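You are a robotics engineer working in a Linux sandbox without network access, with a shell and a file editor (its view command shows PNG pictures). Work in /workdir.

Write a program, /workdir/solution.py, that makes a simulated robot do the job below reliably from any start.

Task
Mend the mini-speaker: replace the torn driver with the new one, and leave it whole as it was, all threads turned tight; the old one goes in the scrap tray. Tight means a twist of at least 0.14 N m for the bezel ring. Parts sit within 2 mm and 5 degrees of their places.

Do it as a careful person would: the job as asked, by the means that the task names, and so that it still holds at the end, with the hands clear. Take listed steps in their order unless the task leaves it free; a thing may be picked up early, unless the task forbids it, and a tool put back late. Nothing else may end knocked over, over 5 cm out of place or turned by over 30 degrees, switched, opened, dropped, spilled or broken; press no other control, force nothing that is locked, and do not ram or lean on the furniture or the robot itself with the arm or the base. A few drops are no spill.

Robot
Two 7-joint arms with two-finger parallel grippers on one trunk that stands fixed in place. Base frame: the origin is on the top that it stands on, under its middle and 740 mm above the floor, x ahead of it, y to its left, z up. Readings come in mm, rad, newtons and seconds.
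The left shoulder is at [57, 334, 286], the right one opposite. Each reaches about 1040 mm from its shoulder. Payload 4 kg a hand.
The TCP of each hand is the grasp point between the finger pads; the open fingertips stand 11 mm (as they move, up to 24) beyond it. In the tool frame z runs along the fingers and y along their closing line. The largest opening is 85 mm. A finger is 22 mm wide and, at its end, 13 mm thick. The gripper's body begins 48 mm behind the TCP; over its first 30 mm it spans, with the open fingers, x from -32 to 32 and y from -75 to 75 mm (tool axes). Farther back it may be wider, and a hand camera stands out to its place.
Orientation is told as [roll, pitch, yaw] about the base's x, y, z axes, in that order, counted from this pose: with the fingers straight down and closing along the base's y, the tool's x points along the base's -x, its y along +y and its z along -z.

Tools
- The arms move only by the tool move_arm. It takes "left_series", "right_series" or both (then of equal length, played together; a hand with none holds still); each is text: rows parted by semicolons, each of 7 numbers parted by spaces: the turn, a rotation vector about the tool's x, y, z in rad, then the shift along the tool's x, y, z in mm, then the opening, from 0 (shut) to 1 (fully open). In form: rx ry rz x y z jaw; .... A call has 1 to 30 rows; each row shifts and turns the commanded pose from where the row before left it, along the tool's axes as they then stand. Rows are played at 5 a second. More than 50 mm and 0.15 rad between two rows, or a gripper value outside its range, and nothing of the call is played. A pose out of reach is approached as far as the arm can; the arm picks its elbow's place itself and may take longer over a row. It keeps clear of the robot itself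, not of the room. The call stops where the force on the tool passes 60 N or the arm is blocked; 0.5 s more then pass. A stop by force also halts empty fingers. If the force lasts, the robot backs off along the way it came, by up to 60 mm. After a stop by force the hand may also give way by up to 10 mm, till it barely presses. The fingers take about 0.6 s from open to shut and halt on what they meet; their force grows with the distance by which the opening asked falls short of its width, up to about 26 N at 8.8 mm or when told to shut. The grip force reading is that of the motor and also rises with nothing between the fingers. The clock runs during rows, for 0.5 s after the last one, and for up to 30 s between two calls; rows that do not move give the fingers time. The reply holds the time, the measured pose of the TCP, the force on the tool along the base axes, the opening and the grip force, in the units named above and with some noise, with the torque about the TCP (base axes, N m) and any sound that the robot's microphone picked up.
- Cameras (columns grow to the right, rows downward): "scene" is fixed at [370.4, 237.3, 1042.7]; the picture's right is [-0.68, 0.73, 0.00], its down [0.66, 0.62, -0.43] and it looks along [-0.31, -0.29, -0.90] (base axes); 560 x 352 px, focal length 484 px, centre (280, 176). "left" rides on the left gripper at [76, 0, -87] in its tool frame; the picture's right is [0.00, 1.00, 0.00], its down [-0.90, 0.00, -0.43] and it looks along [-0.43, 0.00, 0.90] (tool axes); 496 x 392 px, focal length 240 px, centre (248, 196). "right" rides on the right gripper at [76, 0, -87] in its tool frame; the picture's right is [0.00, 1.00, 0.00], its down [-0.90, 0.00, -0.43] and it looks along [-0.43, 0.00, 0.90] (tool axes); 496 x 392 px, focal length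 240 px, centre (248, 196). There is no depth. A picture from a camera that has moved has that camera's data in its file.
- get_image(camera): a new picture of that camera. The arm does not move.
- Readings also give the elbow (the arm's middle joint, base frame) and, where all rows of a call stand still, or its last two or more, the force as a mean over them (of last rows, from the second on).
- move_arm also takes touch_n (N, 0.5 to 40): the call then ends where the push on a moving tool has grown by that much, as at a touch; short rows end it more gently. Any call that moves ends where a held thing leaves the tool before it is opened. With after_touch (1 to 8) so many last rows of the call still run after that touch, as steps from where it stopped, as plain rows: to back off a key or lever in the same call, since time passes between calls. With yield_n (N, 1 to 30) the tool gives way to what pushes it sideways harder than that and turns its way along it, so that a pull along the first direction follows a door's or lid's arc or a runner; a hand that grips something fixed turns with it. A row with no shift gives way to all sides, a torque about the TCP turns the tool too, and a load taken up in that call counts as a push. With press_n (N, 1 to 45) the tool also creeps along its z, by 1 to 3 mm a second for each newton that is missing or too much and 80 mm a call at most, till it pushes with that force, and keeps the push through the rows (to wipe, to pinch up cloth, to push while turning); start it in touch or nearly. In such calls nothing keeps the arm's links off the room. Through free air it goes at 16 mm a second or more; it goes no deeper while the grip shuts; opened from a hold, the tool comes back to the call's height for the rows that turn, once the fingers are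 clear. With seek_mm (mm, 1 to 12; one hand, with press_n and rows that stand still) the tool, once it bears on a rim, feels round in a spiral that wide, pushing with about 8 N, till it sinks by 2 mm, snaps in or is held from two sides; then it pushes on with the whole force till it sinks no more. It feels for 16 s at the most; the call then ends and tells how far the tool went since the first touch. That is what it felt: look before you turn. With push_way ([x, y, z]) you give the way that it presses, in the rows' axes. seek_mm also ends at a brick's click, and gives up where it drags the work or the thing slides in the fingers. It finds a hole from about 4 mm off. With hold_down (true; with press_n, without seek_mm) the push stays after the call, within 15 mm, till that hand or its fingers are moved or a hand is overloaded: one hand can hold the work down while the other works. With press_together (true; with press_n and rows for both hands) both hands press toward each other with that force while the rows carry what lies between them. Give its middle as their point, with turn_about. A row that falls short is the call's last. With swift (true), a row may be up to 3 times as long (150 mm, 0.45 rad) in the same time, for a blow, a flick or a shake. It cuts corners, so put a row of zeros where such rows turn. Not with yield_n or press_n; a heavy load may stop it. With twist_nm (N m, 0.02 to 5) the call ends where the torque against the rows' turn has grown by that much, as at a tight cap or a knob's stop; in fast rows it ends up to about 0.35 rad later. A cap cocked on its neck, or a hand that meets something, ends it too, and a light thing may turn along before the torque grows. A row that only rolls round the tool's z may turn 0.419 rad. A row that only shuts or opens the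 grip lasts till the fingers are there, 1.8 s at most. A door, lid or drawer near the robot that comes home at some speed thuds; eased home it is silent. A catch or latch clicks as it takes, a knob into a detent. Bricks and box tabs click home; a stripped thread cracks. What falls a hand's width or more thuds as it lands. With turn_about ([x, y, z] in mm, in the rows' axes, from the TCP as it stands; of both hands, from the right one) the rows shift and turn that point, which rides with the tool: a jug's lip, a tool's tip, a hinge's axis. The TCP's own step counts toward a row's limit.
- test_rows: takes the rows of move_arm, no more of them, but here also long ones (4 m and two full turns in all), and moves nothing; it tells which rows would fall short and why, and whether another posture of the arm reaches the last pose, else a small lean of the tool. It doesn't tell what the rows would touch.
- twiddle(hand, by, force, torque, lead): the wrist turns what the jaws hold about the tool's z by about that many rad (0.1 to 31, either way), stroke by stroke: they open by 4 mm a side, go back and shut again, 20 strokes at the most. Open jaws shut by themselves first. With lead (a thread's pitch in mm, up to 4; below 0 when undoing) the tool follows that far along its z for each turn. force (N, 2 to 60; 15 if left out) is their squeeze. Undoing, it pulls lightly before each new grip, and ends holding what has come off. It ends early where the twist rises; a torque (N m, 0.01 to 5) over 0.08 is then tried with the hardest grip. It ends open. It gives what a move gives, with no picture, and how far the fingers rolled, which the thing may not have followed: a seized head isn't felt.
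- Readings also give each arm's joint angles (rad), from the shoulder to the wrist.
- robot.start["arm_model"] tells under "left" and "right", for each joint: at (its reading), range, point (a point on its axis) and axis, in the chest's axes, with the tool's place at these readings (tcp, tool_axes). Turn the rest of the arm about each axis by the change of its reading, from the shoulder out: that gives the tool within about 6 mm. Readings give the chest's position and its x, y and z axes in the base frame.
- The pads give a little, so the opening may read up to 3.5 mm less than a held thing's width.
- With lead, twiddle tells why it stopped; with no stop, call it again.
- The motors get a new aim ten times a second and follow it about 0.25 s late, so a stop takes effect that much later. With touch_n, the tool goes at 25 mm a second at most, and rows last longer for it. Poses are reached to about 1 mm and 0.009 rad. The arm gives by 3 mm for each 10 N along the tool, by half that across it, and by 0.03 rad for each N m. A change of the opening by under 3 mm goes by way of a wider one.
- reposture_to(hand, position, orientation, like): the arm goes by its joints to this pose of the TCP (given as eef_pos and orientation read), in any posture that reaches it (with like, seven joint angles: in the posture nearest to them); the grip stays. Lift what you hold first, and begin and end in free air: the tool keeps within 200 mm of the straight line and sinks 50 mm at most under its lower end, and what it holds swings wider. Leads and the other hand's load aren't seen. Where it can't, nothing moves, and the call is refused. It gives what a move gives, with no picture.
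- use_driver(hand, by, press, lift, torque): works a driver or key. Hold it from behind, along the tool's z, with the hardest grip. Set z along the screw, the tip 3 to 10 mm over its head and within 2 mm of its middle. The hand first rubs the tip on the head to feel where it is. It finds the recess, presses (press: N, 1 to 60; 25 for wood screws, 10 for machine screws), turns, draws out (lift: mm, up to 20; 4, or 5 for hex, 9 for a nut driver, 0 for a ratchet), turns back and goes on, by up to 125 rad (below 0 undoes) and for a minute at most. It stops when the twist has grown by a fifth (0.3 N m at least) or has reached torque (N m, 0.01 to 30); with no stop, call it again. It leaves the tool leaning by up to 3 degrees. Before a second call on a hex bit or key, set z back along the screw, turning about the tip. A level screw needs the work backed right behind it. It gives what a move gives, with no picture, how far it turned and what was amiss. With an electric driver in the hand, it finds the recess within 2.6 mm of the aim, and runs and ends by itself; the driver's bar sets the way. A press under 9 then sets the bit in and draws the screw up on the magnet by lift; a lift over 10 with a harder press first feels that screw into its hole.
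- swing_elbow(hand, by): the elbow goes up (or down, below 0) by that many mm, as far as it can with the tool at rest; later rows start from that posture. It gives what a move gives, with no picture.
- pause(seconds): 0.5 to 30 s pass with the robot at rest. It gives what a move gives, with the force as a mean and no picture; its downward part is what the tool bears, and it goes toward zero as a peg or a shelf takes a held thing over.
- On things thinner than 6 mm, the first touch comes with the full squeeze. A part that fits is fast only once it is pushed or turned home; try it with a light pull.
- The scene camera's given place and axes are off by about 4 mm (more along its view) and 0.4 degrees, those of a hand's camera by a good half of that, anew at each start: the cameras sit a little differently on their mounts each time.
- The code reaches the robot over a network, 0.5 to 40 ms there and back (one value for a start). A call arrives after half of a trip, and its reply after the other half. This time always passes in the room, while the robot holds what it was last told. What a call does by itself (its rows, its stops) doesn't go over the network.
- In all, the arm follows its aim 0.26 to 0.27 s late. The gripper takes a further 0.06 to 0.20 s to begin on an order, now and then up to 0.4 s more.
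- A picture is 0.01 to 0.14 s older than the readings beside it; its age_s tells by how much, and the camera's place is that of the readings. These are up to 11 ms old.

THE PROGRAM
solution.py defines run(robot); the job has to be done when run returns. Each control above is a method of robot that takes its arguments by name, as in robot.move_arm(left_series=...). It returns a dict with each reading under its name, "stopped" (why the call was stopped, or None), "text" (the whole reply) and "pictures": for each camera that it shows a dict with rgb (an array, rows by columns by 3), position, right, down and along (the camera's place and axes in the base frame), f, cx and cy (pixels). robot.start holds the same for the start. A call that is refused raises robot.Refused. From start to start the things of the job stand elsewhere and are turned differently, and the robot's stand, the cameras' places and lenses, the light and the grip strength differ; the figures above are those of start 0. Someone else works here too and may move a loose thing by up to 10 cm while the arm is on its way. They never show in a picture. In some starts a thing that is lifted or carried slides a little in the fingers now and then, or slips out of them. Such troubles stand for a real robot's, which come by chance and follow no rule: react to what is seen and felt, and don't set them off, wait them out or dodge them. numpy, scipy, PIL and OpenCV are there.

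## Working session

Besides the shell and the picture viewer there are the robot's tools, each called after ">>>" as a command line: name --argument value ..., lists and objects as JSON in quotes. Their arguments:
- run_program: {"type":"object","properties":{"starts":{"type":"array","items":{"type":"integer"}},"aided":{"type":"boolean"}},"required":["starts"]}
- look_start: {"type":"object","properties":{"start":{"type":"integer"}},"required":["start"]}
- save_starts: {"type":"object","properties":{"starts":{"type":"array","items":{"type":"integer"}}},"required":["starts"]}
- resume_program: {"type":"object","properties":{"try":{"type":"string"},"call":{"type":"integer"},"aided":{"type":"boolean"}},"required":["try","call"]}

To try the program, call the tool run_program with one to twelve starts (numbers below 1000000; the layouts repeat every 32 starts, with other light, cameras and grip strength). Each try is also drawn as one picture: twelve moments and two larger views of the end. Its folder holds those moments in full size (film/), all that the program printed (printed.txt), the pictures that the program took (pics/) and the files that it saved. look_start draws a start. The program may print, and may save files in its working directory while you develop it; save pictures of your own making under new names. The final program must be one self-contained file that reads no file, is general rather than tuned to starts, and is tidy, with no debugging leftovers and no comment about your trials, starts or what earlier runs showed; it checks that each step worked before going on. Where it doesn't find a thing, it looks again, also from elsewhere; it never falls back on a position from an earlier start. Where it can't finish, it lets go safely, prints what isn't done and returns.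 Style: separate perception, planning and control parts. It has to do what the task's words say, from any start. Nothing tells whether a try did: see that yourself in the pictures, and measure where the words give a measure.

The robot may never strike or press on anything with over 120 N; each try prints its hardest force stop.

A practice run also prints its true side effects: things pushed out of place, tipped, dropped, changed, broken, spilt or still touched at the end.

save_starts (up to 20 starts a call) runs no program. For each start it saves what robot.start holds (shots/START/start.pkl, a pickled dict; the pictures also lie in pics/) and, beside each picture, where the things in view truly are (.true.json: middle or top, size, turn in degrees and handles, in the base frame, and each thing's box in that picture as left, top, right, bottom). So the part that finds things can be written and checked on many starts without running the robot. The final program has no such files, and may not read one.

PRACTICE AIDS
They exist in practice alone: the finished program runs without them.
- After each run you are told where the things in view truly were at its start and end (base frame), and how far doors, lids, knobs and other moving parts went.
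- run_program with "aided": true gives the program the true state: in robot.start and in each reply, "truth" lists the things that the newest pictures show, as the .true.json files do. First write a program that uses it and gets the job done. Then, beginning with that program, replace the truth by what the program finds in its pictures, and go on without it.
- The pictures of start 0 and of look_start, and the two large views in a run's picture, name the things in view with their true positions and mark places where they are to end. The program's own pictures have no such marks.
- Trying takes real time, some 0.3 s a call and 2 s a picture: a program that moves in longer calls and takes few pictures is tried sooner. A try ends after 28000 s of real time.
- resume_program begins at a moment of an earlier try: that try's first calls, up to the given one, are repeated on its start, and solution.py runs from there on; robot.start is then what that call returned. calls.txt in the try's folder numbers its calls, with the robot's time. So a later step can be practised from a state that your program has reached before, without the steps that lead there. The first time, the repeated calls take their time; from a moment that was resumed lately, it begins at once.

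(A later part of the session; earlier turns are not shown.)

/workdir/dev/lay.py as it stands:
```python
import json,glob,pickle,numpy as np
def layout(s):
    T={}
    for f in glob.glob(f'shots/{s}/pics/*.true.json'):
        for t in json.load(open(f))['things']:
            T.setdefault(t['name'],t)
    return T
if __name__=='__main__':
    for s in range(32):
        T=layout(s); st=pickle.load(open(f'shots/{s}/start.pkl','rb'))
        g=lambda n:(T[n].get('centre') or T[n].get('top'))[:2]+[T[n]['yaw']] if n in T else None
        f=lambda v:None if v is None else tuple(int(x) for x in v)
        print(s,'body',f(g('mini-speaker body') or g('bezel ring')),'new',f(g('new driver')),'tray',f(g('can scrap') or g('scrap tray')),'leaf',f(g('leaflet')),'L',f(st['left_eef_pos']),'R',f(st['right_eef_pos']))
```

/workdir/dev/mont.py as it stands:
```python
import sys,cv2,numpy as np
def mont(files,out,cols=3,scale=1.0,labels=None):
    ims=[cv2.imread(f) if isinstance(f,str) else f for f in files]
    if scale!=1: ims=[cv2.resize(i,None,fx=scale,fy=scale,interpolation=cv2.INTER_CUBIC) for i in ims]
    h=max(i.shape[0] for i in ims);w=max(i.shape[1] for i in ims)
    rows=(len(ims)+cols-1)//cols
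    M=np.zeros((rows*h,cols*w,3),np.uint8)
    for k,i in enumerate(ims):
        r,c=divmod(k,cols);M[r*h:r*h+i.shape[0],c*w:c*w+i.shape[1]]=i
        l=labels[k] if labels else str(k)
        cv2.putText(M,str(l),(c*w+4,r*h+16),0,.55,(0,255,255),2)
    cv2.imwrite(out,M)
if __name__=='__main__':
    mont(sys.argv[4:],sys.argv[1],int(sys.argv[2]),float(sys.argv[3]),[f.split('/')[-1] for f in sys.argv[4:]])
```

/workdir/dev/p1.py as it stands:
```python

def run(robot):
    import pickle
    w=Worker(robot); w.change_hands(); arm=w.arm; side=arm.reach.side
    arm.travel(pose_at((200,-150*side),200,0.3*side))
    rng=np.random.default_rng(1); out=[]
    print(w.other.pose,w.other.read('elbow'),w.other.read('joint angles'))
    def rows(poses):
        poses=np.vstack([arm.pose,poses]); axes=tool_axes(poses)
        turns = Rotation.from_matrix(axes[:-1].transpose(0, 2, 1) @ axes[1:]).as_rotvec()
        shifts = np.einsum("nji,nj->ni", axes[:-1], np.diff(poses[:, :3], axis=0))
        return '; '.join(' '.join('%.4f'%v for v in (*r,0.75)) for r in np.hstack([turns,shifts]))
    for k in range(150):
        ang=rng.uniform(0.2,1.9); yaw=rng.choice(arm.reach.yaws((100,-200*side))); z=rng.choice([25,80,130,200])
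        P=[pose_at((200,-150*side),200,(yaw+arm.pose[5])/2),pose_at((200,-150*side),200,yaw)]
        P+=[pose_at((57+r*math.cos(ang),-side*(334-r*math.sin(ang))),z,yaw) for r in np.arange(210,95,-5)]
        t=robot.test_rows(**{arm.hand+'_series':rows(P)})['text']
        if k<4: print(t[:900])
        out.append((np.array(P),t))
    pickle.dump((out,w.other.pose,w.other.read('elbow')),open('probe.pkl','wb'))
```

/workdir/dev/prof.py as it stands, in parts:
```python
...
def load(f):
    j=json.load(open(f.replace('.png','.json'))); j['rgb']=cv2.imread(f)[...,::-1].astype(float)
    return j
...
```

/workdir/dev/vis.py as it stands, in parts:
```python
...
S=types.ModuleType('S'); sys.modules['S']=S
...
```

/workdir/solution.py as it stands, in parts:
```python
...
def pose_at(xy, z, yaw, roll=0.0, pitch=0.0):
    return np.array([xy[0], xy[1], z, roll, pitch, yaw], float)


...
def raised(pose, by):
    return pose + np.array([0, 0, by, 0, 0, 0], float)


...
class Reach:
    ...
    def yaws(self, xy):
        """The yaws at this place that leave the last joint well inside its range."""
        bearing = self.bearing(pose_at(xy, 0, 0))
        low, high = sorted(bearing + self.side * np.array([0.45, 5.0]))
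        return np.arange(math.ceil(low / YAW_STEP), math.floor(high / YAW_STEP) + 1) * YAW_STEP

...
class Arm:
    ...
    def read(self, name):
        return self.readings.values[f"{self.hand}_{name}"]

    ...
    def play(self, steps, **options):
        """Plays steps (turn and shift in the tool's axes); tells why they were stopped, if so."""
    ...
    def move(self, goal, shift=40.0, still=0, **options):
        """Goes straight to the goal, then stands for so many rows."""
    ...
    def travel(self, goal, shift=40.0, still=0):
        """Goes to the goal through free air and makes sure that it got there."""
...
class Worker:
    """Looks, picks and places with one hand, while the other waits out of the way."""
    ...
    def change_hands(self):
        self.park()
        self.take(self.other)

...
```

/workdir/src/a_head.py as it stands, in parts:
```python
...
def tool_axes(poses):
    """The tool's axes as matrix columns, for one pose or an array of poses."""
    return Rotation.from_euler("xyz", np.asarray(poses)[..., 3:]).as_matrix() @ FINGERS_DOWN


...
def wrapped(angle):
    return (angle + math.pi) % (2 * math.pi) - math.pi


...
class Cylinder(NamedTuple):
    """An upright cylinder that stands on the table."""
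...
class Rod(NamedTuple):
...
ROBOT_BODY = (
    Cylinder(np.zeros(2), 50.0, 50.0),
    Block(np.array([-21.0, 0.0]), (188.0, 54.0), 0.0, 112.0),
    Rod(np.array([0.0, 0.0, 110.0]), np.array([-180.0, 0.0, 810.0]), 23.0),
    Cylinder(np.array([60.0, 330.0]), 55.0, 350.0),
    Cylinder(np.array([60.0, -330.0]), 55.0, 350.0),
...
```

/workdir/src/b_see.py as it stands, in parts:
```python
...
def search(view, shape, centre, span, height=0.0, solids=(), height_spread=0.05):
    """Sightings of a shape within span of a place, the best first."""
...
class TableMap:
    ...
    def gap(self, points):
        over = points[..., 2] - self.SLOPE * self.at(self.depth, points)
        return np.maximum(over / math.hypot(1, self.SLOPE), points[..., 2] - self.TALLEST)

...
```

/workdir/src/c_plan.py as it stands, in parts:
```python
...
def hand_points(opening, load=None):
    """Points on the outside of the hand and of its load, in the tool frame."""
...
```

```bash
cd /workdir; cat > dev/e4.py <<'EOF'
from vis import *
import re
out,op,el=pickle.load(open('runs/022_start3/probe.pkl','rb'))
pts=S.hand_points(64)
R=[]
for P,t in out:
    m=re.search(r'\(row (\d+): (.*?); short by ([\d.]+)',t)
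    if not m: print('none',t[:80]); continue
    k=int(m[1])-1; p=P[k]
    if k<3: print('early',t[:200],P[k]); continue
    p=p+ (P[k-1]-p)/5*float(m[3])
    cloud=pts@S.tool_axes(p).T+p[:3]
    g=[s.gap(cloud).min() for s in S.ROBOT_BODY]
    i=S.ROBOT_BODY[4].gap(cloud).argmin()
    R.append((p[2],np.degrees(np.arctan2(p[1]+334,p[0]-57)),np.hypot(p[1]+334,p[0]-57),np.degrees(S.wrapped(p[5]+np.pi-np.arctan2(-334-p[1],57-p[0]))),g[4],min(g[:3]),*cloud[i],m[2][15:]))
R.sort()
for r in R: print(' '.join('%6.0f'%v for v in r[:-1]),r[-1])
EOF
python3 dev/e4.py
```

```text
    25     13    156     17      0    237    115   -332    139 eet the robot's body
    25     15    117    165     -8    226    106   -338    170 eet the other arm
    25     16    141     44     -2    231    112   -341    210 eet the robot's body
    25     18    143     92     19    225    130   -306    103 eet the robot's body
    25     22    135    -72      8    180    120   -310    103 eet the robot's body
    25     23    141    -43     -6    195     96   -296    210 eet the robot's body
    25     24    157     16      0    207    115   -320    139 eet the robot's body
    25     27    121    123     -0    197    105   -298    210 eet the other arm
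    25     30    146     30     -6    195    103   -307    210 eet the robot's body
    25     32    149    -22     -4    185     90   -288    139 eet the robot's body
    25     36    155    -16     -3    174     95   -291    139 eet the robot's body
    25     38    123    142     -7    177     90   -292    170 eet the other arm
    25     38    159     12     -0    168    106   -299    139 eet the robot's body
    25     40    132     70      4    175    104   -291    103 eet the robot's body
    25     42    128     68      1    171     97   -288    103 eet the robot's body
    25     50    153     20     -2    139    106   -303    139 eet the robot's body
    25     52    131     58      6    150    112   -299    210 eet the robot's body
    25     56    144    -26     -8    131     91   -295    210 eet the robot's body
    25     57    120    133     -3    146     89   -287    210 eet the robot's body
    25     62    131    -52     -3    131     48   -279    210 eet the robot's body
    25     63    125    117     -0    133     95   -288    103 eet the other arm
    25     64    136    106      8    122     85   -272    103 eet the robot's body
    25     65    133   -105      5    106     86   -276    103 eet the robot's body
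    25     69    132    111      5    119     85   -276    103 eet the robot's body
    25     71    155    -11     -4     97     74   -281    139 eet the robot's body
    25     76    129    -66      3    110     81   -276    103 eet the robot's body
    25     79    127     61      3    116     55   -272    103 eet the other arm
    25     79    129     61      6    114     54   -270    103 eet the robot's body
    25     86    137     84     12     93     74   -265    103 eet the robot's body
    25     92    138    -32    -13     97     53   -289    210 eet the robot's body
    25     92    127     58      2    107     77   -276    210 eet the robot's body
    25     92    133    -72      6     92     55   -269    103 eet the robot's body
    25    103    120     67     -4    102     38   -284    103 eet the other arm
    25    108    115   -148    -15    114     48   -292    170 eet the other arm
    80     13    149    -23     -3    239    103   -300    194 eet the robot's body
    80     13    120    137     -6    237    101   -304    225 eet the robot's body
    80     14    137    -44     -8    217     97   -301    265 eet the robot's body
    80     19    129    -59      5    197    106   -292    265 eet the other arm
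    80     23    143     87     19    222    130   -307    158 eet the robot's body
    80     24    133    -54      1    194     85   -280    265 eet the other arm
    80     25    156     15     -1    205    113   -319    194 eet the robot's body
    80     26    139    -76     12    174    119   -300    158 eet the robot's body
    80     27    144    -27     -7    200    106   -316    265 eet the other arm
    80     30    114    150    -18    196     92   -311    225 eet the other arm
    80     31    139     39    -10    199    104   -321    265 eet the other arm
    80     33    159      7     -0    183    105   -298    194 eet the robot's body
    80     37    134     73      6    192    110   -294    158 eet the robot's body
    80     37    138     43     -7    183    107   -322    265 eet the other arm
    80     39    132    -59      7    178     91   -276    265 eet the other arm
    80     41    134    -71      6    160    109   -293    158 eet the robot's body
    80     42    118    128     -5    173     95   -294    265 eet the robot's body
    80     48    114    152    -18    165     85   -304    225 eet the robot's body
    80     48    142     92     17    158    105   -274    158 eet the robot's body
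    80     48    140    -98     14    126    113   -287    158 eet the robot's body
    80     55    146     35     -6    144     93   -294    265 eet the other arm
    80     62    154     18     -3    126     95   -291    194 eet the robot's body
    80     64    127    116      1    129     93   -285    158 eet the other arm
    80     66    139    -96     13    122     97   -273    158 eet the robot's body
    80     69    136     81      9    123     90   -273    158 eet the robot's body
    80     70    132    -70      5    118     82   -275    158 eet the robot's body
    80     74    146     36     -5    121     81   -285    265 eet the other arm
    80     75    138    -95     13    108     88   -268    158 eet the robot's body
    80     76    156     14     -3    113     77   -280    194 eet the robot's body
    80     82    157      8     -1    106     61   -276    194 eet the robot's body
    80     84    137     86     12    103     66   -263    158 eet the robot's body
    80     85    119   -135     -6    109     83   -286    225 eet the other arm
    80     85    136     55      5    112    100   -286    265 eet the other arm
    80     85    128     65      3    114     52   -272    158 eet the other arm
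    80     88    130     62      6    111     47   -270    158 eet the other arm
    80     90    136    -80     11    104     48   -265    158 eet the robot's body
    80     92    137    -92     13    105     59   -262    158 eet the robot's body
    80     93    133    107      6    106     54   -269    158 eet the robot's body
    80     97    134    -77      8    106     45   -269    158 eet the robot's body
    80     99    139     51      2    104     82   -277    265 eet the other arm
    80    105    144    -35     -5    103     35   -286    265 eet the other arm
    80    106    144     44     -1    103     63   -276    265 eet the other arm
    80    109    127    -69      2    119     43   -276    158 eet the robot's body
   130     15    130    115      5    251    120   -327    208 eet the other arm
   130     21    125    159     -5    220    110   -324    275 eet the other arm
   130     22    154      8     -5    221    107   -311    244 eet the other arm
   130     24    120    176     -3    217    111   -319    275 eet the other arm
   130     25    142     95     17    236    119   -289    208 eet the robot's body
   130     26    142     94     17    234    125   -298    208 eet the robot's body
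   130     30    131     70      4    224    110   -299    208 eet the other arm
   130     32    142     88     17    221    124   -296    208 eet the robot's body
   130     42    121    138     -6    178     83   -287    275 eet the other arm
   130     49    131   -109      3    150     97   -285    208 eet the robot's body
   130     49    138     81     12    186    111   -287    208 eet the robot's body
   130     53    135     77      7    179    100   -282    208 eet the robot's body
   130     63    140     97     14    136     80   -264    208 eet the robot's body
   130     72    134     78      7    131     82   -272    208 eet the robot's body
   130     73    163      7      4    128     71   -272    244 eet the other arm
   130     74    134    -74      7    124     74   -270    208 eet the robot's body
   130     77    164     -7      5    116     77   -272    244 eet the other arm
   130     77    159    -17      3    114     58   -272    244 eet the other arm
   130     79    147    -49      8    110     40   -271    315 eet the other arm
   130     84    163     -4      5    108     75   -271    244 eet the other arm
   130     85    131     75      4    121     65   -271    208 eet the robot's body
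   130     89    162      1      5     99     61   -270    244 eet the other arm
   130     90    152     40      3    108     73   -273    315 eet the other arm
   130     93    162     -3      5     93     65   -270    244 eet the other arm
   130     94    130   -104      3    122     55   -272    208 eet the other arm
   130     95    127   -115      3    115     41   -275    208 eet the other arm
   130     96    134    -76      8    118     47   -268    208 eet the robot's body
   130    102    122   -162     -5    100     35   -287    275 eet the other arm
   130    105    122   -145     -8    110     52   -283    275 eet the other arm
   200     15    145     85     21    286    134   -315    278 eet the other arm
   200     18    156    -18     -0    256    107   -303    314 eet the other arm
   200     19    135    161      6    250    121   -325    345 eet the other arm
   200     21    130     49     -5    255    107   -348    335 eet the other arm
   200     26    125    134      0    241     98   -290    345 eet the other arm
   200     26    125     54     -2    250    109   -350    335 eet the other arm
   200     27    139    -87     14    225    121   -298    278 eet the other arm
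   200     27    159     -7      1    231    112   -311    314 eet the other arm
   200     30    120     50    -12    243    101   -344    335 eet the other arm
   200     31    142    -91     18    215    126   -299    278 eet the other arm
   200     32    134     28    -15    225     90   -309    335 eet the other arm
   200     34    131    -74      3    208    109   -298    278 eet the other arm
   200     37    120    143    -10    214     89   -297    322 eet the other arm
   200     40    119    140     -9    208     84   -291    322 eet the other arm
   200     40    136     70      8    225    106   -287    278 eet the other arm
   200     44    154     16     -3    193    105   -304    314 eet the other arm
   200     44    156     16     -2    190    105   -301    314 eet the other arm
   200     45    127    155     -5    196     98   -297    322 eet the other arm
   200     47    124    143     -6    194     85   -288    322 eet the other arm
   200     49    124    151     -8    190     89   -294    322 eet the other arm
   200     50    138     70     10    206     99   -278    278 eet the other arm
   200     55    123    145     -8    181     78   -287    322 eet the other arm
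   200     57    124    123      2    178    106   -296    278 eet the other arm
   200     59    145    -89     20    151     94   -263    278 eet the other arm
   200     61    130    -51     -5    169     50   -281    335 eet the other arm
   200     61    121    139     -6    174     67   -282    322 eet the other arm
   200     61    144     79     17    172     99   -270    278 eet the other arm
   200     64    162     16      4    159     94   -282    314 eet the other arm
   200     69    168     -9      9    138     84   -271    314 eet the other arm
   200     70    139    -40     -9    151     60   -284    335 eet the other arm
   200     71    137     69     10    158     74   -267    278 eet the other arm
   200     72    169    -12     10    131     74   -266    314 eet the other arm
   200     74    133     66      7    155     67   -269    278 eet the other arm
   200     74    129    116      3    151     84   -277    278 eet the other arm
   200     77    140     33    -12    147     72   -289    335 eet the other arm
   200     77    166    -17      9    122     60   -266    314 eet the other arm
   200     78    127     62      3    152     57   -272    278 eet the other arm
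   200     88    149    -28     -3    120     63   -278    335 eet the other arm
   200     89    144     31     -8    131     60   -283    335 eet the other arm
   200     90    137    110     10    127     61   -265    278 eet the robot's body
   200     92    139    -32    -12    127     53   -288    335 eet the other arm
   200     95    156     25      6    113     78   -272    314 eet the other arm
   200    104    128   -114      4    127     33   -277    278 eet the other arm
   200    106    124     64      1    131     31   -282    278 eet the robot's body
```

```bash
cd /workdir && python3 - <<'EOF'
s=open('dev/p1.py').read()
s=s.replace("ang=rng.uniform(0.2,1.9); yaw=rng.choice(arm.reach.yaws((100,-200*side))); z=rng.choice([25,80,130,200])","ang=rng.uniform(-1.7,0.3); yaw=rng.choice(arm.reach.yaws((100,-80*side))); z=rng.choice([25,40,80,100,130,200])")
s=s.replace("pose_at((57+r*math.cos(ang),-side*(334-r*math.sin(ang))),z,yaw) for r in np.arange(210,95,-5)","pose_at((r*math.cos(ang),side*r*math.sin(ang)),z,yaw) for r in np.arange(190,55,-5)").replace("range(150)","range(200)").replace("k<4","k<0")
open('dev/p2.py','w').write(s)
EOF
cat src/[a-e]_*.py dev/hooks.py dev/p2.py > solution.py; python3 dev/lay.py | cut -c1-150
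```

```text
0 body (116, 34, 92) new (38, 110, -72) tray (30, -160, 90) leaf None L (519, 313, 266) R (371, -56, 341)
1 body (108, -10, 31) new (7, 211, 72) tray (30, -160, 90) leaf None L (429, 165, 299) R (492, -230, 313)
2 body (152, -214, -71) new (54, -155, -167) tray (120, 110, -90) leaf (422, -28, -71) L (372, -51, 282) R (423, -462, 360)
3 body (127, -137, -114) new (214, -43, 87) tray (120, 110, -90) leaf (445, 13, -106) L (459, -2, 361) R (363, -525, 315)
4 body (145, -67, 76) new (88, 56, 126) tray (18, -133, 94) leaf None L (458, -44, 361) R (399, -560, 320)
5 body (101, -96, -124) new (110, -213, -146) tray (120, 110, -90) leaf (422, -56, -88) L (453, -77, 318) R (391, -543, 344)
6 body (109, 17, -72) new (116, -184, 8) tray (70, 160, -90) leaf (297, -112, -83) L (509, 317, 266) R (448, -102, 325)
7 body (133, -14, -141) new (185, -131, 139) tray (71, -194, -102) leaf (393, -51, -107) L (542, -33, 284) R (421, -464, 286)
8 body (149, -36, -46) new (130, -205, 173) tray (120, 110, -90) leaf (418, -31, -87) L (459, 13, 361) R (374, -266, 355)
9 body (95, -63, -97) new (131, -156, -70) tray (70, 160, -90) leaf (357, 58, -96) L (458, -28, 361) R (385, -479, 300)
10 body (29, -160, -88) new (38, -84, 87) tray (120, 160, -90) leaf (344, -1, -75) L (459, -19, 361) R (385, -494, 301)
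11 body (120, -103, -146) new (28, -183, 76) tray (120, 110, -90) leaf (404, -137, -96) L (540, -53, 320) R (433, -526, 273)
12 body (88, -94, -96) new (70, -200, -98) tray (120, 110, -90) leaf (329, -54, -77) L (459, -2, 361) R (456, -549, 350)
13 body (55, -143, -21) new (147, -126, 128) tray (165, 10, 107) leaf (354, -32, -91) L (543, -18, 294) R (370, -496, 345)
14 body (52, 196, -96) new (83, 99, 75) tray (210, 35, 56) leaf (446, 68, -92) L (425, 543, 263) R (371, 61, 296)
15 body (21, -133, -55) new (207, -151, 166) tray (120, 110, -90) leaf (376, -189, -91) L (452, -82, 323) R (369, -500, 358)
16 body (91, -180, -43) new (203, -154, 168) tray (120, 110, -90) leaf (403, -131, -89) L (372, -49, 342) R (259, -379, 336)
17 body (14, -137, -117) new (210, -251, -60) tray (138, -104, 0) leaf (415, 0, -91) L (459, -24, 361) R (402, -480, 360)
18 body (91, -70, -94) new (42, -217, -85) tray (120, 160, -90) leaf (400, 6, -90) L (459, -4, 361) R (342, -492, 304)
19 body (12, -126, -77) new (248, -244, 71) tray (120, 110, -90) leaf (373, 39, -73) L (458, -31, 361) R (427, -532, 361)
20 body (6, 189, -78) new (222, -86, 116) tray (182, 121, -38) leaf (453, 134, -80) L (425, 494, 280) R (371, 61, 288)
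21 body (205, -164, -49) new (21, -218, 81) tray (120, 110, -90) leaf (428, -89, -107) L (451, -88, 311) R (380, -451, 337)
22 body (100, 11, 13) new (82, 175, 26) tray (30, -160, 90) leaf None L (479, 256, 265) R (368, -74, 349)
23 body (113, -10, -87) new None tray (162, 137, 116) leaf (413, 214, -83) L (409, 209, 288) R (417, -192, 311)
24 body (33, 123, 89) new (114, 133, 84) tray (30, -160, 90) leaf None L (364, 509, 361) R (373, 44, 357)
25 body (86, 85, 57) new (11, 210, -167) tray (30, -160, 90) leaf None L (435, 451, 321) R (375, 22, 355)
26 body (35, -138, -45) new (108, -46, -49) tray (70, 160, -90) leaf (359, -95, -93) L (458, -34, 361) R (419, -466, 272)
27 body (72, -96, -129) new (155, -85, 83) tray (120, 110, -90) leaf (350, -96, -86) L (373, -46, 277) R (454, -533, 254)
28 body (127, -28, -131) new (30, -98, 147) tray (70, 160, -90) leaf (387, 56, -106) L (447, 107, 321) R (455, -296, 304)
29 body (91, -92, -37) new (43, -234, -118) tray (70, 160, -90) leaf (346, -131, -107) L (458, -35, 361) R (403, -479, 297)
30 body (120, -150, -152) new (115, 9, 109) tray (120, 160, -90) leaf (413, 24, -82) L (459, 0, 361) R (331, -491, 266)
31 body (94, -169, -72) new (183, -157, -165) tray (120, 110, -90) leaf (390, 51, -96) L (543, -1, 292) R (420, -536, 251)
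```

>>> run_program --starts '[3]' --aided true

```text
start 3: the program ran to its end; ended at 19 s after 204 calls; force stops 0; side effects: none; picture: runs/023_start3/film.png
truly, at the start (base frame, mm): mini-speaker body middle [127.0, -137.0, 27.0], turned -114.0 degrees; new driver middle [214.0, -43.0, 14.0], turned 87.0 degrees; mesh cap middle [127.0, -137.0, 68.0], turned -114.0 degrees; bezel ring middle [127.0, -137.0, 61.0], turned -114.0 degrees; torn driver middle [127.0, -137.0, 53.0], turned -114.0 degrees; can scrap top [120.0, 110.0, 4.0], turned -90.0 degrees; lid middle [550.0, -480.0, 153.0], turned -70.0 degrees; leaflet middle [445.0, 13.0, 133.0], turned -106.0 degrees; penetrating oil can middle [550.0, -480.0, 81.0], turned -70.0 degrees; glue bottle middle [550.0, 320.0, 88.0], turned -90.0 degrees
truly, at the end (base frame, mm): mini-speaker body middle [127.0, -137.0, 27.0], turned -114.0 degrees; new driver middle [214.0, -43.0, 14.0], turned 87.0 degrees; mesh cap middle [127.0, -137.0, 68.0], turned -114.0 degrees; bezel ring middle [127.0, -137.0, 61.0], turned -114.0 degrees; torn driver middle [127.0, -137.0, 53.0], turned -114.0 degrees; can scrap top [120.0, 110.0, 4.0], turned -90.0 degrees; leaflet middle [445.0, 13.0, 133.0], turned -106.0 degrees; scrap tray middle [120.0, 110.0, 14.0], turned -90.0 degrees; lid middle [550.0, -480.0, 153.0], turned -70.0 degrees; penetrating oil can middle [550.0, -480.0, 81.0], turned -70.0 degrees
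[ 421.3  -300.5   420.5    -0.01    0.     -1.57] [112.2, -329.8, 704.0] [0.068, 0.122, -0.009, 1.363, -0.002, 1.662, 1.494]
```

```bash
cd /workdir && cat > dev/e4.py <<'EOF'
from vis import *
import re,collections
def lim(f):
    out,op,el=pickle.load(open(f,'rb')); R=[]; why=collections.Counter()
    for P,t in out:
        m=re.search(r'\(row (\d+): (.*?); short by ([\d.]+)',t)
        if not m: why['none']+=1; continue
        k=int(m[1])-1; why[m[2]]+=1
        if k<3 or 'meet' not in m[2]: why['early']+=1; continue
        R.append(P[k]+(P[k-1]-P[k])/5*min(float(m[3]),5))
    print(why); return np.array(R)
A=lim('runs/022_start3/probe.pkl'); B=lim('runs/023_start3/probe.pkl')
pickle.dump((A,B),open('dev/lim.pkl','wb'))
pts=S.hand_points(64); R=[]
for p in B:
    cloud=pts@S.tool_axes(p).T+p[:3]; g=[s.gap(cloud).min() for s in S.ROBOT_BODY[:3]]
    R.append((p[2],np.degrees(np.arctan2(p[1],p[0])),np.hypot(p[1],p[0]),np.degrees(S.wrapped(p[5]+np.pi-np.arctan2(-p[1],-p[0]))),*g))
R.sort()
for i in range(0,len(R),2): print(' | '.join(' '.join('%5.0f'%v for v in r) for r in R[i:i+2]))
EOF
python3 dev/e4.py
```

```text
Counter({'the arm would meet the other arm': 84, "the arm would meet the robot's body": 66})
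Counter({"the arm would meet the robot's body": 141, 'none': 48, 'early': 12, 'the arm would meet the other arm': 11})
   25   -95    88   135    -5    -2     3 |    25   -90   110    90     4    18    23
   25   -90    75  -160     1     4   -11 |    25   -90   108    70    -1    13    18
   25   -84   105    64    -3    10    16 |    25   -79    95  -131    -4     0     9
   25   -75    75   145    -5     2   -11 |    25   -73   109  -107    -0    12    19
   25   -73   110    83     4    11    22 |    25   -69    70   179     8    -6   -13
   25   -68   110    98     3     9    22 |    25   -66   105  -114    -4     4    16
   25   -66    99   126    -5    11    19 |    25   -64    70   174     5    -8   -16
   25   -61    70  -179     8   -13   -11 |    25   -55    99   125    -5    11    19
   25   -52    90   132    -5     5    12 |    25   -49    73   159    -1    -8   -15
   25   -45   110    85     4   -12    22 |    25   -44    99  -126    -4   -19    19
   25   -40    90    30     8   -15   -12 |    25   -38   104    58    -2   -20    20
   25   -37    80  -143    -5   -23    -8 |    25   -34   110     4    36   -17    -7
   25   -30    75  -150    -4   -25   -18 |    25   -28   114    88     8   -19    26
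   25   -24   110    -6    36   -17    -9 |    25   -17    70   167     1   -22   -14
   25   -12    70   172     4   -23   -15 |    25    -3   105    63    -3   -23    18
   25    -3    70   153    -5   -22   -22 |    25    -2    85    32     3   -25   -18
   25    -2   115    92     9   -23    27 |    25    -1   115    91     9   -23    28
   25    10    73   160    -1   -26   -12 |    25    15    90   -45    -5   -23     1
   40   -95   105  -115    10    11    16 |    40   -94   110   -76    10    15    20
   40   -92    73   152     3    -3   -16 |    40   -85    95    45    10    -2   -16
   40   -83   100   123     8    10    16 |    40   -75   110   -85    11    11    22
   40   -68    70  -172    11   -10   -11 |    40   -66    70  -164     7   -14   -15
   40   -65   100    55     9    -4     7 |    40   -54    69  -166     7   -22   -15
   40   -51    73   151     2    -5   -15 |    40   -38    69   168     9   -22   -12
   40   -38   104   118    10    -2    17 |    40   -35    90  -135     5   -27     9
   40   -35    70  -155     2   -25   -15 |    40   -29    65   179    11   -24   -13
   40   -28    84    38     5   -26   -15 |    40   -26   110    76    10   -20    19
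   40   -22    85    32    11   -24   -14 |    40   -18    65   158    -1   -24   -17
   40   -11    83   -29    11   -16   -17 |    40    -9    65  -171     7   -25   -16
   40    -8    65   158    -1   -25   -17 |    40    -5   105     5    39    -2   -13
   40    -2    65  -158    -0   -23   -15 |    40    14    90   136     6   -24     9
   40    17    90   -47     4   -25     4 |    40    17    80    33     6   -17   -14
   80   -95   100    95    13     8    12 |    80   -94    88    74    12     1    -3
   80   -89    94    59    12     2    -9 |    80   -82    85    62    12    -2    -8
   80   -82    79   122    12    -4    -7 |    80   -80    94    40    17     4   -10
   80   -79    95    89    12     2     8 |    80   -79    85   109    12    -2    -6
   80   -76    88  -104    12     2    -2 |    80   -74    85    64    12    -4    -2
   80   -73    85   113    12    -1    -4 |    80   -63    85    43    12   -11   -15
   80   -62    70  -128    12   -12    -6 |    80   -55    89  -105    12   -12    -1
   80   -54   100    14    38     5   -16 |    80   -35    95    -5    39     6   -18
   80   -33    98    13    37     1   -16 |    80   -24    65   134    12    -9    -5
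   80   -22    95    12    34     1   -18 |    80   -21    88   111    12   -12    -2
   80   -14    89   104    12   -17    -1 |    80    -5    90    15    29    -8   -16
   80    -4    75    54    12   -21     2 |    80    -3    93    13    33    -5   -17
   80     3    75    27    13    -7   -13 |    80    13    79    57    12   -12     1
   80    13    95    -3    39     2   -15 |   100   -93    70  -137    32     5   -19
  100   -87    94   -93    32    14     6 |   100   -85    74   125    32     5   -11
  100   -77    85    67    32     8    -0 |   100   -73    63  -157    32    -5   -14
  100   -66    65  -134    32   -14   -17 |   100   -66    73   126    32     7    -6
  100   -62    80  -118    32    -2     2 |   100   -54    74   124    32     7    -3
  100   -53    85  -107    32    -5    -2 |   100   -53    85    73    32    -5    -2
  100   -47    89    27    37    -8    -7 |   100   -43    95     3    50     8   -13
  100   -43    84   113    32     4    -2 |   100   -41    85    81    32   -13    -0
  100   -25    85   105    32   -10    -0 |   100   -23    80    23    34   -11    -8
  100   -20    88    80    32   -24     3 |   100   -18    80    58    32   -25     4
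  100   -12    89   102    32   -19     4 |   100    -7    89    97    32   -26     6
  100    -1    89   101    32   -25     5 |   100    -0    90     0    47     7   -16
  100     2    65    28    32    -3   -18 |   100     8    80   -18    35    -9   -11
  100     9    79   -59    32   -27     3 |   130   -83    95   -77    62    21     9
  130   -73    70   123    62     2   -13 |   130   -68    64  -112    62     0    -8
  130   -65    80   115    62     8    -4 |   130   -60    70   120    62     1   -12
  130   -57    70  -103    62     0   -11 |   130   -54    90     4    70    11   -15
  130   -54    75   114    62     1    -7 |   130   -36    65   116    62     0   -14
  130   -26    80    86    62     0     4 |   130   -23    64    33    62     0   -10
  130   -21    79   101    62     0     3 |   130   -18    80    98    62     0     4
  130     1    80   -11    65     1   -19 |   130    12    83   -12    66     0   -17
  200   -90    80   100   132    70    -4 |   200   -89    68   -91   132    70    -9
  200   -83    69    93   132    70   -11 |   200   -79    95    29   134    76   -12
  200   -79    85   109   132    71     9 |   200   -74    90    24   134    74   -11
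  200   -71    84    41   132    71    -7 |   200   -42    70    22   132    70   -16
```

```bash
cd /workdir && cat > dev/e5.py <<'EOF'
from vis import *
from scipy.optimize import least_squares
A,B=pickle.load(open('dev/lim.pkl','rb'))
def sph(v):
    a,z1,r1,b,z2,r2,c,z3,r3,z4,r4,d,z5,r5=v[:14]
    return np.array([[0,a,z1,r1],[0,-a,z1,r1],[0,b,z2,r2],[0,-b,z2,r2],[0,(a+b)/2,(z1+z2)/2,(r1+r2)/2],[0,-(a+b)/2,(z1+z2)/2,(r1+r2)/2],[c,0,z3,r3],[0,0,z4,r4],[d,0,z5,r5]])
def gaps(P,v,solids):
    s=sph(v); cloud=np.einsum("nij,kj->nki", S.tool_axes(P), s[:,:3]) + P[:, None, :3]
    return np.min([(o.gap(cloud)-s[:,3]).min(1) for o in solids],0)
def res(v):
    ra,rb,hb,rm,x0=v[14:]
    return np.r_[gaps(A,v,[S.Cylinder(np.array([57.,-334]),ra,400)]),gaps(B,v,[S.Cylinder(np.zeros(2),rb,hb),S.Rod(np.array([x0,0,60.]),np.array([x0-193,0,810.]),rm)]),0.05*(v-v0)]
v0=np.array([45,0,15,45,-70,30,65,-90,30,-130,45,30,-160,45, 60,50,50,23,13.])
r=least_squares(res,v0,loss='soft_l1'); v=r.x; print(sph(v),v[14:]); e=res(v); n=len(A)
print(np.percentile(e[:n],[0,5,25,50,75,95,100]),np.percentile(e[n:n+len(B)],[0,5,25,50,75,95,100]))
for op in (64,75,85):
  pts=S.hand_points(op)
  for P,so in((A,S.ROBOT_BODY[4:]),(B,S.ROBOT_BODY[:3])):
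    cloud=np.einsum("nij,kj->nki", S.tool_axes(P), pts) + P[:, None, :3]
    print(op,np.percentile(np.min([s.gap(cloud).min(1) for s in so],0),[0,5,25,50,75,95,100]))
EOF
python3 dev/e5.py
```

```text
[[   0.     46.81  -12.01   19.57]
 [   0.    -46.81  -12.01   19.57]
 [   0.     68.42  -52.2     5.57]
 [   0.    -68.42  -52.2     5.57]
 [   0.     57.62  -32.1    12.57]
 [   0.    -57.62  -32.1    12.57]
 [  74.39    0.   -118.75   20.71]
 [   0.      0.   -123.17   54.19]
 [  36.36    0.   -147.42   48.97]] [65.55 45.99 49.13 23.22 11.48]
[-14.03  -5.24  -1.9    0.15   2.47   6.51  15.26] [-9.15 -3.99 -1.36  0.08  1.29  2.67  4.82]
64 [-18.44 -11.25  -4.62   1.14   6.4   15.26  20.91]
64 [-26.67 -25.34 -18.91 -12.96  -4.83   5.95  10.82]
75 [-18.44 -11.25  -4.72  -1.91   2.94   9.81  15.41]
75 [-26.83 -25.14 -18.91 -13.65  -8.18   2.19   8.21]
85 [-18.44 -12.07  -6.96  -3.06   0.33   5.98  10.41]
85 [-26.87 -25.01 -20.78 -14.59  -9.17   1.34   3.38]
```

```bash
cd /workdir && cat > dev/p3.py <<'EOF'

def run(robot):
    w=Worker(robot); w.change_hands(); arm=w.arm; side=arm.reach.side
    arm.travel(pose_at((150,-60*side),200,0.3*side)); 
    def mode(name,rows,n=14,**k):
        arm.travel(pose_at((150,-60*side),200,0.3*side)); P=[]; E=[]
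        for i in range(n):
            arm.play(rows,**k); P.append(arm.pose); E.append(arm.read('elbow'))
        P=np.array(P); P[:,2]+=np.arange(n)*np.array(rows)[:,5].sum(); d=np.diff(P,axis=0)
        print(name,'std',P.std(0)*[1,1,1,1e3,1e3,1e3],'diff/1.41',d.std(0)[:3]/1.41,'elb',np.diff(E,axis=0).std(0))
        if name in('1x3','6x.5'): print(np.round((P-P.mean(0))*[1,1,1,1e3,1e3,1e3],1).T)
    z=lambda d:[0,0,0,0,0,d]
    mode('1x3',[z(3)]); mode('6x.5',[z(.5)]*6); mode('1x3+3still',[z(3)]+[z(0)]*3); mode('1x3 touch',[z(3)],touch_n=3)
    mode('1x1',[z(1)]); mode('1x.3',[z(.3)]); mode('still',[z(0)]);mode('15x.2',[z(.2)]*15); mode('2x3',[z(3)]*2); mode('1x6',[z(6)]); mode('6x1 touch',[z(1)]*6,touch_n=3)
    mode('1x3 yield',[z(3)],yield_n=3); mode('1x3 twist',[z(3)],twist_nm=1)
EOF
cat src/[a-e]_*.py dev/hooks.py dev/p3.py > solution.py
```

```text
(no output)
```

>>> run_program --starts '[3]' --aided true

```text
start 3: the program ran to its end; ended at 240 s after 199 calls; force stops 0; side effects: none; picture: runs/024_start3/film.png
truly, at the start (base frame, mm): mini-speaker body middle [127.0, -137.0, 27.0], turned -114.0 degrees; new driver middle [214.0, -43.0, 14.0], turned 87.0 degrees; mesh cap middle [127.0, -137.0, 68.0], turned -114.0 degrees; bezel ring middle [127.0, -137.0, 61.0], turned -114.0 degrees; torn driver middle [127.0, -137.0, 53.0], turned -114.0 degrees; can scrap top [120.0, 110.0, 4.0], turned -90.0 degrees; lid middle [550.0, -480.0, 153.0], turned -70.0 degrees; leaflet middle [445.0, 13.0, 133.0], turned -106.0 degrees; penetrating oil can middle [550.0, -480.0, 81.0], turned -70.0 degrees; glue bottle middle [550.0, 320.0, 88.0], turned -90.0 degrees
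truly, at the end (base frame, mm): mini-speaker body middle [127.0, -137.0, 27.0], turned -114.0 degrees; mesh cap middle [127.0, -137.0, 68.0], turned -114.0 degrees; bezel ring middle [127.0, -137.0, 61.0], turned -114.0 degrees; torn driver middle [127.0, -137.0, 53.0], turned -114.0 degrees; can scrap top [120.0, 110.0, 4.0], turned -90.0 degrees; scrap tray middle [120.0, 110.0, 14.0], turned -90.0 degrees; leaflet middle [445.0, 13.0, 133.0], turned -106.0 degrees; lid middle [550.0, -480.0, 153.0], turned -70.0 degrees; penetrating oil can middle [550.0, -480.0, 81.0], turned -70.0 degrees; cross screwdriver middle [250.0, 369.0, 101.0], turned -90.0 degrees
1x3 std [0.17 0.27 0.38 0.52 0.   0.52] diff/1.41 [0.19 0.2  0.47] elb [1.94 2.32 3.59]
[[ 0.1  0.2 -0.  -0.   0.1 -0.   0.1  0.2  0.4 -0.3  0.1 -0.1  0.1 -0.2]
 [-0.  -0.2 -0.   0.1  0.3  0.6 -0.  -0.2 -0.  -0.4 -0.3 -0.2  0.1  0.4]
 [-0.1 -0.1  0.2  0.2 -0.3  0.1 -0.6  0.3 -0.5  0.4 -0.3  0.8  0.3 -0.4]
 [-0.1 -0.1 -0.1 -0.1 -0.1 -0.1 -0.1 -0.1 -0.1 -0.1 -0.1 -0.1  1.9 -0.1]
 [ 0.   0.   0.   0.   0.   0.   0.   0.   0.   0.   0.   0.   0.   0. ]
 [ 0.1  0.1  0.1  0.1  0.1  0.1  0.1  0.1  0.1 -1.9  0.1  0.1  0.1  0.1]]
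6x.5 std [0.27 0.24 0.31 0.52 0.   0.  ] diff/1.41 [0.34 0.23 0.37] elb [2.09 1.6  3.45]
[[ 0.1  0.1  0.1  0.1 -0.1  0.4  0.1  0.1  0.1 -0.3  0.1 -0.4  0.6 -0.4]
 [ 0.1 -0.1 -0.2  0.1  0.2 -0.6 -0.2 -0.3  0.  -0.1  0.1  0.3  0.3 -0.2]
 [-0.1 -0.2  0.5 -0.  -0.1 -0.5  0.4 -0.1 -0.4  0.4 -0.  -0.3  0.4  0.3]
 [ 0.1  0.1  0.1  0.1  0.1  0.1 -1.9  0.1  0.1  0.1  0.1  0.1  0.1  0.1]
 [-0.  -0.  -0.  -0.  -0.  -0.  -0.  -0.  -0.  -0.  -0.  -0.  -0.  -0. ]
 [-0.   0.   0.  -0.   0.  -0.   0.  -0.   0.  -0.  -0.  -0.   0.  -0. ]]
1x3+3still std [0.16 0.32 0.25 0.46 0.   0.  ] diff/1.41 [0.14 0.27 0.25] elb [1.71 2.64 1.69]
1x3 touch std [0.51 0.27 0.35 0.9  0.   0.  ] diff/1.41 [0.29 0.2  0.37] elb [1.97 2.13 2.83]
1x1 std [0.08 0.25 0.43 0.96 0.   0.  ] diff/1.41 [0.07 0.21 0.4 ] elb [2.   1.72 1.01]
1x.3 std [0.44 0.24 0.33 0.   0.   0.  ] diff/1.41 [0.28 0.15 0.37] elb [0.83 1.3  1.41]
still std [0.   0.   0.03 0.52 0.   0.  ] diff/1.41 [0.   0.   0.02] elb [0. 0. 0.]
15x.2 std [0.18 0.32 0.39 0.   0.   0.  ] diff/1.41 [0.14 0.38 0.25] elb [3.62 1.29 1.19]
2x3 std [0.24 0.28 0.3  0.52 1.   0.  ] diff/1.41 [0.16 0.24 0.34] elb [3.3  2.25 1.79]
1x6 std [0.43 0.23 0.46 0.7  0.   0.  ] diff/1.41 [0.37 0.21 0.46] elb [1.76 1.8  1.48]
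6x1 touch std [0.18 0.22 0.34 0.   0.52 0.  ] diff/1.41 [0.17 0.24 0.36] elb [1.73 2.   2.13]
1x3 yield std [0.13 0.22 0.35 0.52 0.   0.  ] diff/1.41 [0.17 0.23 0.45] elb [2.11 1.71 2.38]
1x3 twist std [0.12 0.26 0.34 0.52 0.   0.  ] diff/1.41 [0.11 0.19 0.37] elb [1.92 2.54 1.73]
```

```bash
cd /workdir && cat > dev/p3.py <<'EOF'

def run(robot):
    w=Worker(robot); w.change_hands(); arm=w.arm; side=arm.reach.side
    def mode(name,g,go,xy,yaw,n=16,step=3,**k):
        line=pose_at(xy,170,yaw)
        arm.travel(raised(line,30)); arm.travel(line); P=[]
        for i in range(n):
            p=arm.pose; goal=p+(line-p)*[g,g,0,go,go,go]; goal[2]=p[2]-step
            arm.move(goal,**k); P.append(arm.pose-line)
        P=np.array(P)*[1,1,1,1e3,1e3,1e3]
        print(name,'rms',np.sqrt((P[3:]**2).mean(0))[[0,1,3,4,5]],'max',np.hypot(P[3:,0],P[3:,1]).max().round(1),'first',np.hypot(P[:4,0],P[:4,1]))
    for xy,yaw in (((148,-45),0.175),((150,-200),-0.8),((110,-100),2.4)):
        for g,go in ((1,1),(1,0),(.5,.5),(.5,0),(.3,0),(0,0)): mode('g %s %s'%(g,go),g,go,xy,yaw,touch_n=3)
        print()
EOF
cat src/[a-e]_*.py dev/hooks.py dev/p3.py > solution.py
```

```text
(no output)
```

>>> run_program --starts '[3]' --aided true

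```text
start 3: the program ran to its end; ended at 266 s after 327 calls; force stops 0; side effects: none; picture: runs/025_start3/film.png
truly, at the start (base frame, mm): mini-speaker body middle [127.0, -137.0, 27.0], turned -114.0 degrees; new driver middle [214.0, -43.0, 14.0], turned 87.0 degrees; mesh cap middle [127.0, -137.0, 68.0], turned -114.0 degrees; bezel ring middle [127.0, -137.0, 61.0], turned -114.0 degrees; torn driver middle [127.0, -137.0, 53.0], turned -114.0 degrees; can scrap top [120.0, 110.0, 4.0], turned -90.0 degrees; lid middle [550.0, -480.0, 153.0], turned -70.0 degrees; leaflet middle [445.0, 13.0, 133.0], turned -106.0 degrees; penetrating oil can middle [550.0, -480.0, 81.0], turned -70.0 degrees; glue bottle middle [550.0, 320.0, 88.0], turned -90.0 degrees
truly, at the end (base frame, mm): mini-speaker body middle [127.0, -137.0, 27.0], turned -114.0 degrees; new driver middle [214.0, -43.0, 14.0], turned 87.0 degrees; mesh cap middle [127.0, -137.0, 68.0], turned -114.0 degrees; bezel ring middle [127.0, -137.0, 61.0], turned -114.0 degrees; torn driver middle [127.0, -137.0, 53.0], turned -114.0 degrees; can scrap top [120.0, 110.0, 4.0], turned -90.0 degrees; scrap tray middle [120.0, 110.0, 14.0], turned -90.0 degrees; lid middle [550.0, -480.0, 153.0], turned -70.0 degrees; leaflet middle [445.0, 13.0, 133.0], turned -106.0 degrees; penetrating oil can middle [550.0, -480.0, 81.0], turned -70.0 degrees
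g 1 1 rms [0.28 0.46 3.16 3.5  3.76] max 0.9 first [0.14 0.63 0.2  0.42]
g 1 0 rms [0.15 0.36 7.   3.   2.  ] max 0.8 first [0.14 0.32 0.2  0.  ]
g 0.5 0.5 rms [0.47 0.51 3.27 3.45 0.88] max 1.3 first [0.22 0.42 0.5  0.28]
g 0.5 0 rms [0.58 0.3  3.89 1.11 0.  ] max 1.1 first [0.82 0.64 0.41 0.81]
g 0.3 0 rms [0.34 0.29 1.84 2.   1.  ] max 0.9 first [0.89 0.14 0.22 0.1 ]
g 0 0 rms [0.36 1.   5.   2.   0.28] max 1.4 first [0.54 0.71 0.36 0.92]

g 1 1 rms [0.45 0.5  2.35 2.5  4.09] max 1.0 first [0.1  0.3  0.81 0.54]
g 1 0 rms [0.42 0.24 0.78 0.   0.  ] max 0.9 first [0.61 0.32 0.14 0.2 ]
g 0.5 0.5 rms [0.3  0.35 4.11 2.02 0.92] max 0.8 first [0.45 0.81 0.92 0.22]
g 0.5 0 rms [0.4  0.48 5.   1.57 1.  ] max 1.0 first [0.57 0.32 0.3  0.99]
g 0.3 0 rms [0.53 0.28 4.   3.56 1.  ] max 0.9 first [0.64 0.45 0.14 0.32]
g 0 0 rms [0.43 0.39 2.22 1.84 1.  ] max 1.3 first [0.22 0.22 0.28 0.51]

g 1 1 rms [0.16 0.37 4.27 3.97 2.43] max 0.8 first [0.95 1.06 0.22 0.8 ]
g 1 0 rms [0.46 0.39 0.   1.92 7.  ] max 1.2 first [1.04 0.64 1.03 0.36]
g 0.5 0.5 rms [0.46 0.31 3.14 3.4  3.73] max 1.2 first [0.76 0.72 0.58 0.4 ]
g 0.5 0 rms [0.3  0.28 3.86 6.01 3.86] max 0.7 first [0.63 0.85 0.89 0.22]
g 0.3 0 rms [0.5  0.36 0.   3.42 4.58] max 0.9 first [0.22 0.41 0.71 0.7 ]
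g 0 0 rms [0.5  0.46 4.93 3.   3.  ] max 1.0 first [0.5  1.08 0.64 0.57]
```

```bash
cd /workdir && cat > dev/e6.py <<'EOF'
import re,sys,numpy as np,ast
np.set_printoptions(precision=2,suppress=True,linewidth=200)
for f in sys.argv[1:]:
    R=[]
    for l in open(f+'/trace.txt'):
        m=re.match(r'([\d.]+) . (\[.*?\]) (\[.*?\]) F (\[.*?\]) M (\S+) w (\S+) el (\d+)',l); R.append([float(m[1]),*eval(m[2]),*eval(m[3]),float(m[6]),eval(m[4])[2],'touch' in l])
    R=np.array(R); d=np.diff(R,axis=0); small=(np.abs(d[:,1:4]).max(1)<7)&(np.abs(d[:,6])<.03)&(np.abs(d[:,7])<1)&(R[1:,8]<2)
    i=0;o=[]
    while i<len(small):
        j=i
        while j<len(small) and small[j]: j+=1
        if j-i>=5: s=R[i+1:j+1]; o.append('t%.0f z%.0f yaw%.1f n%d [%.1f %.1f]'%(s[0,0],s[:,3].mean(),s[0,6],j-i,*s[:,1:3].std(0)))
        i=j+1
    print(f); print('; '.join(o))
EOF
python3 dev/e6.py runs/021_start*
```

```text
runs/021_start2
t80 z100 yaw-0.9 n10 [0.6 0.3]; t141 z102 yaw-0.9 n8 [0.5 0.5]; t174 z102 yaw1.2 n8 [0.6 0.4]; t194 z76 yaw3.0 n5 [0.8 0.2]
runs/021_start3
t58 z99 yaw-0.9 n6 [0.5 0.5]; t139 z102 yaw-0.9 n5 [0.7 0.3]; t187 z87 yaw1.7 n8 [0.6 0.4]
runs/021_start8
t47 z117 yaw-0.9 n5 [0.6 0.3]; t52 z99 yaw-0.9 n9 [0.6 0.5]; t135 z102 yaw-0.9 n5 [0.5 0.2]; t155 z76 yaw0.3 n8 [0.5 0.6]; t190 z87 yaw0.3 n8 [0.3 0.5]; t264 z90 yaw-0.0 n14 [0.5 0.6]; t289 z24 yaw-0.0 n5 [0.5 0.6]; t302 z94 yaw0.0 n8 [0.6 0.6]; t334 z95 yaw0.2 n22 [0.9 0.6]
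```

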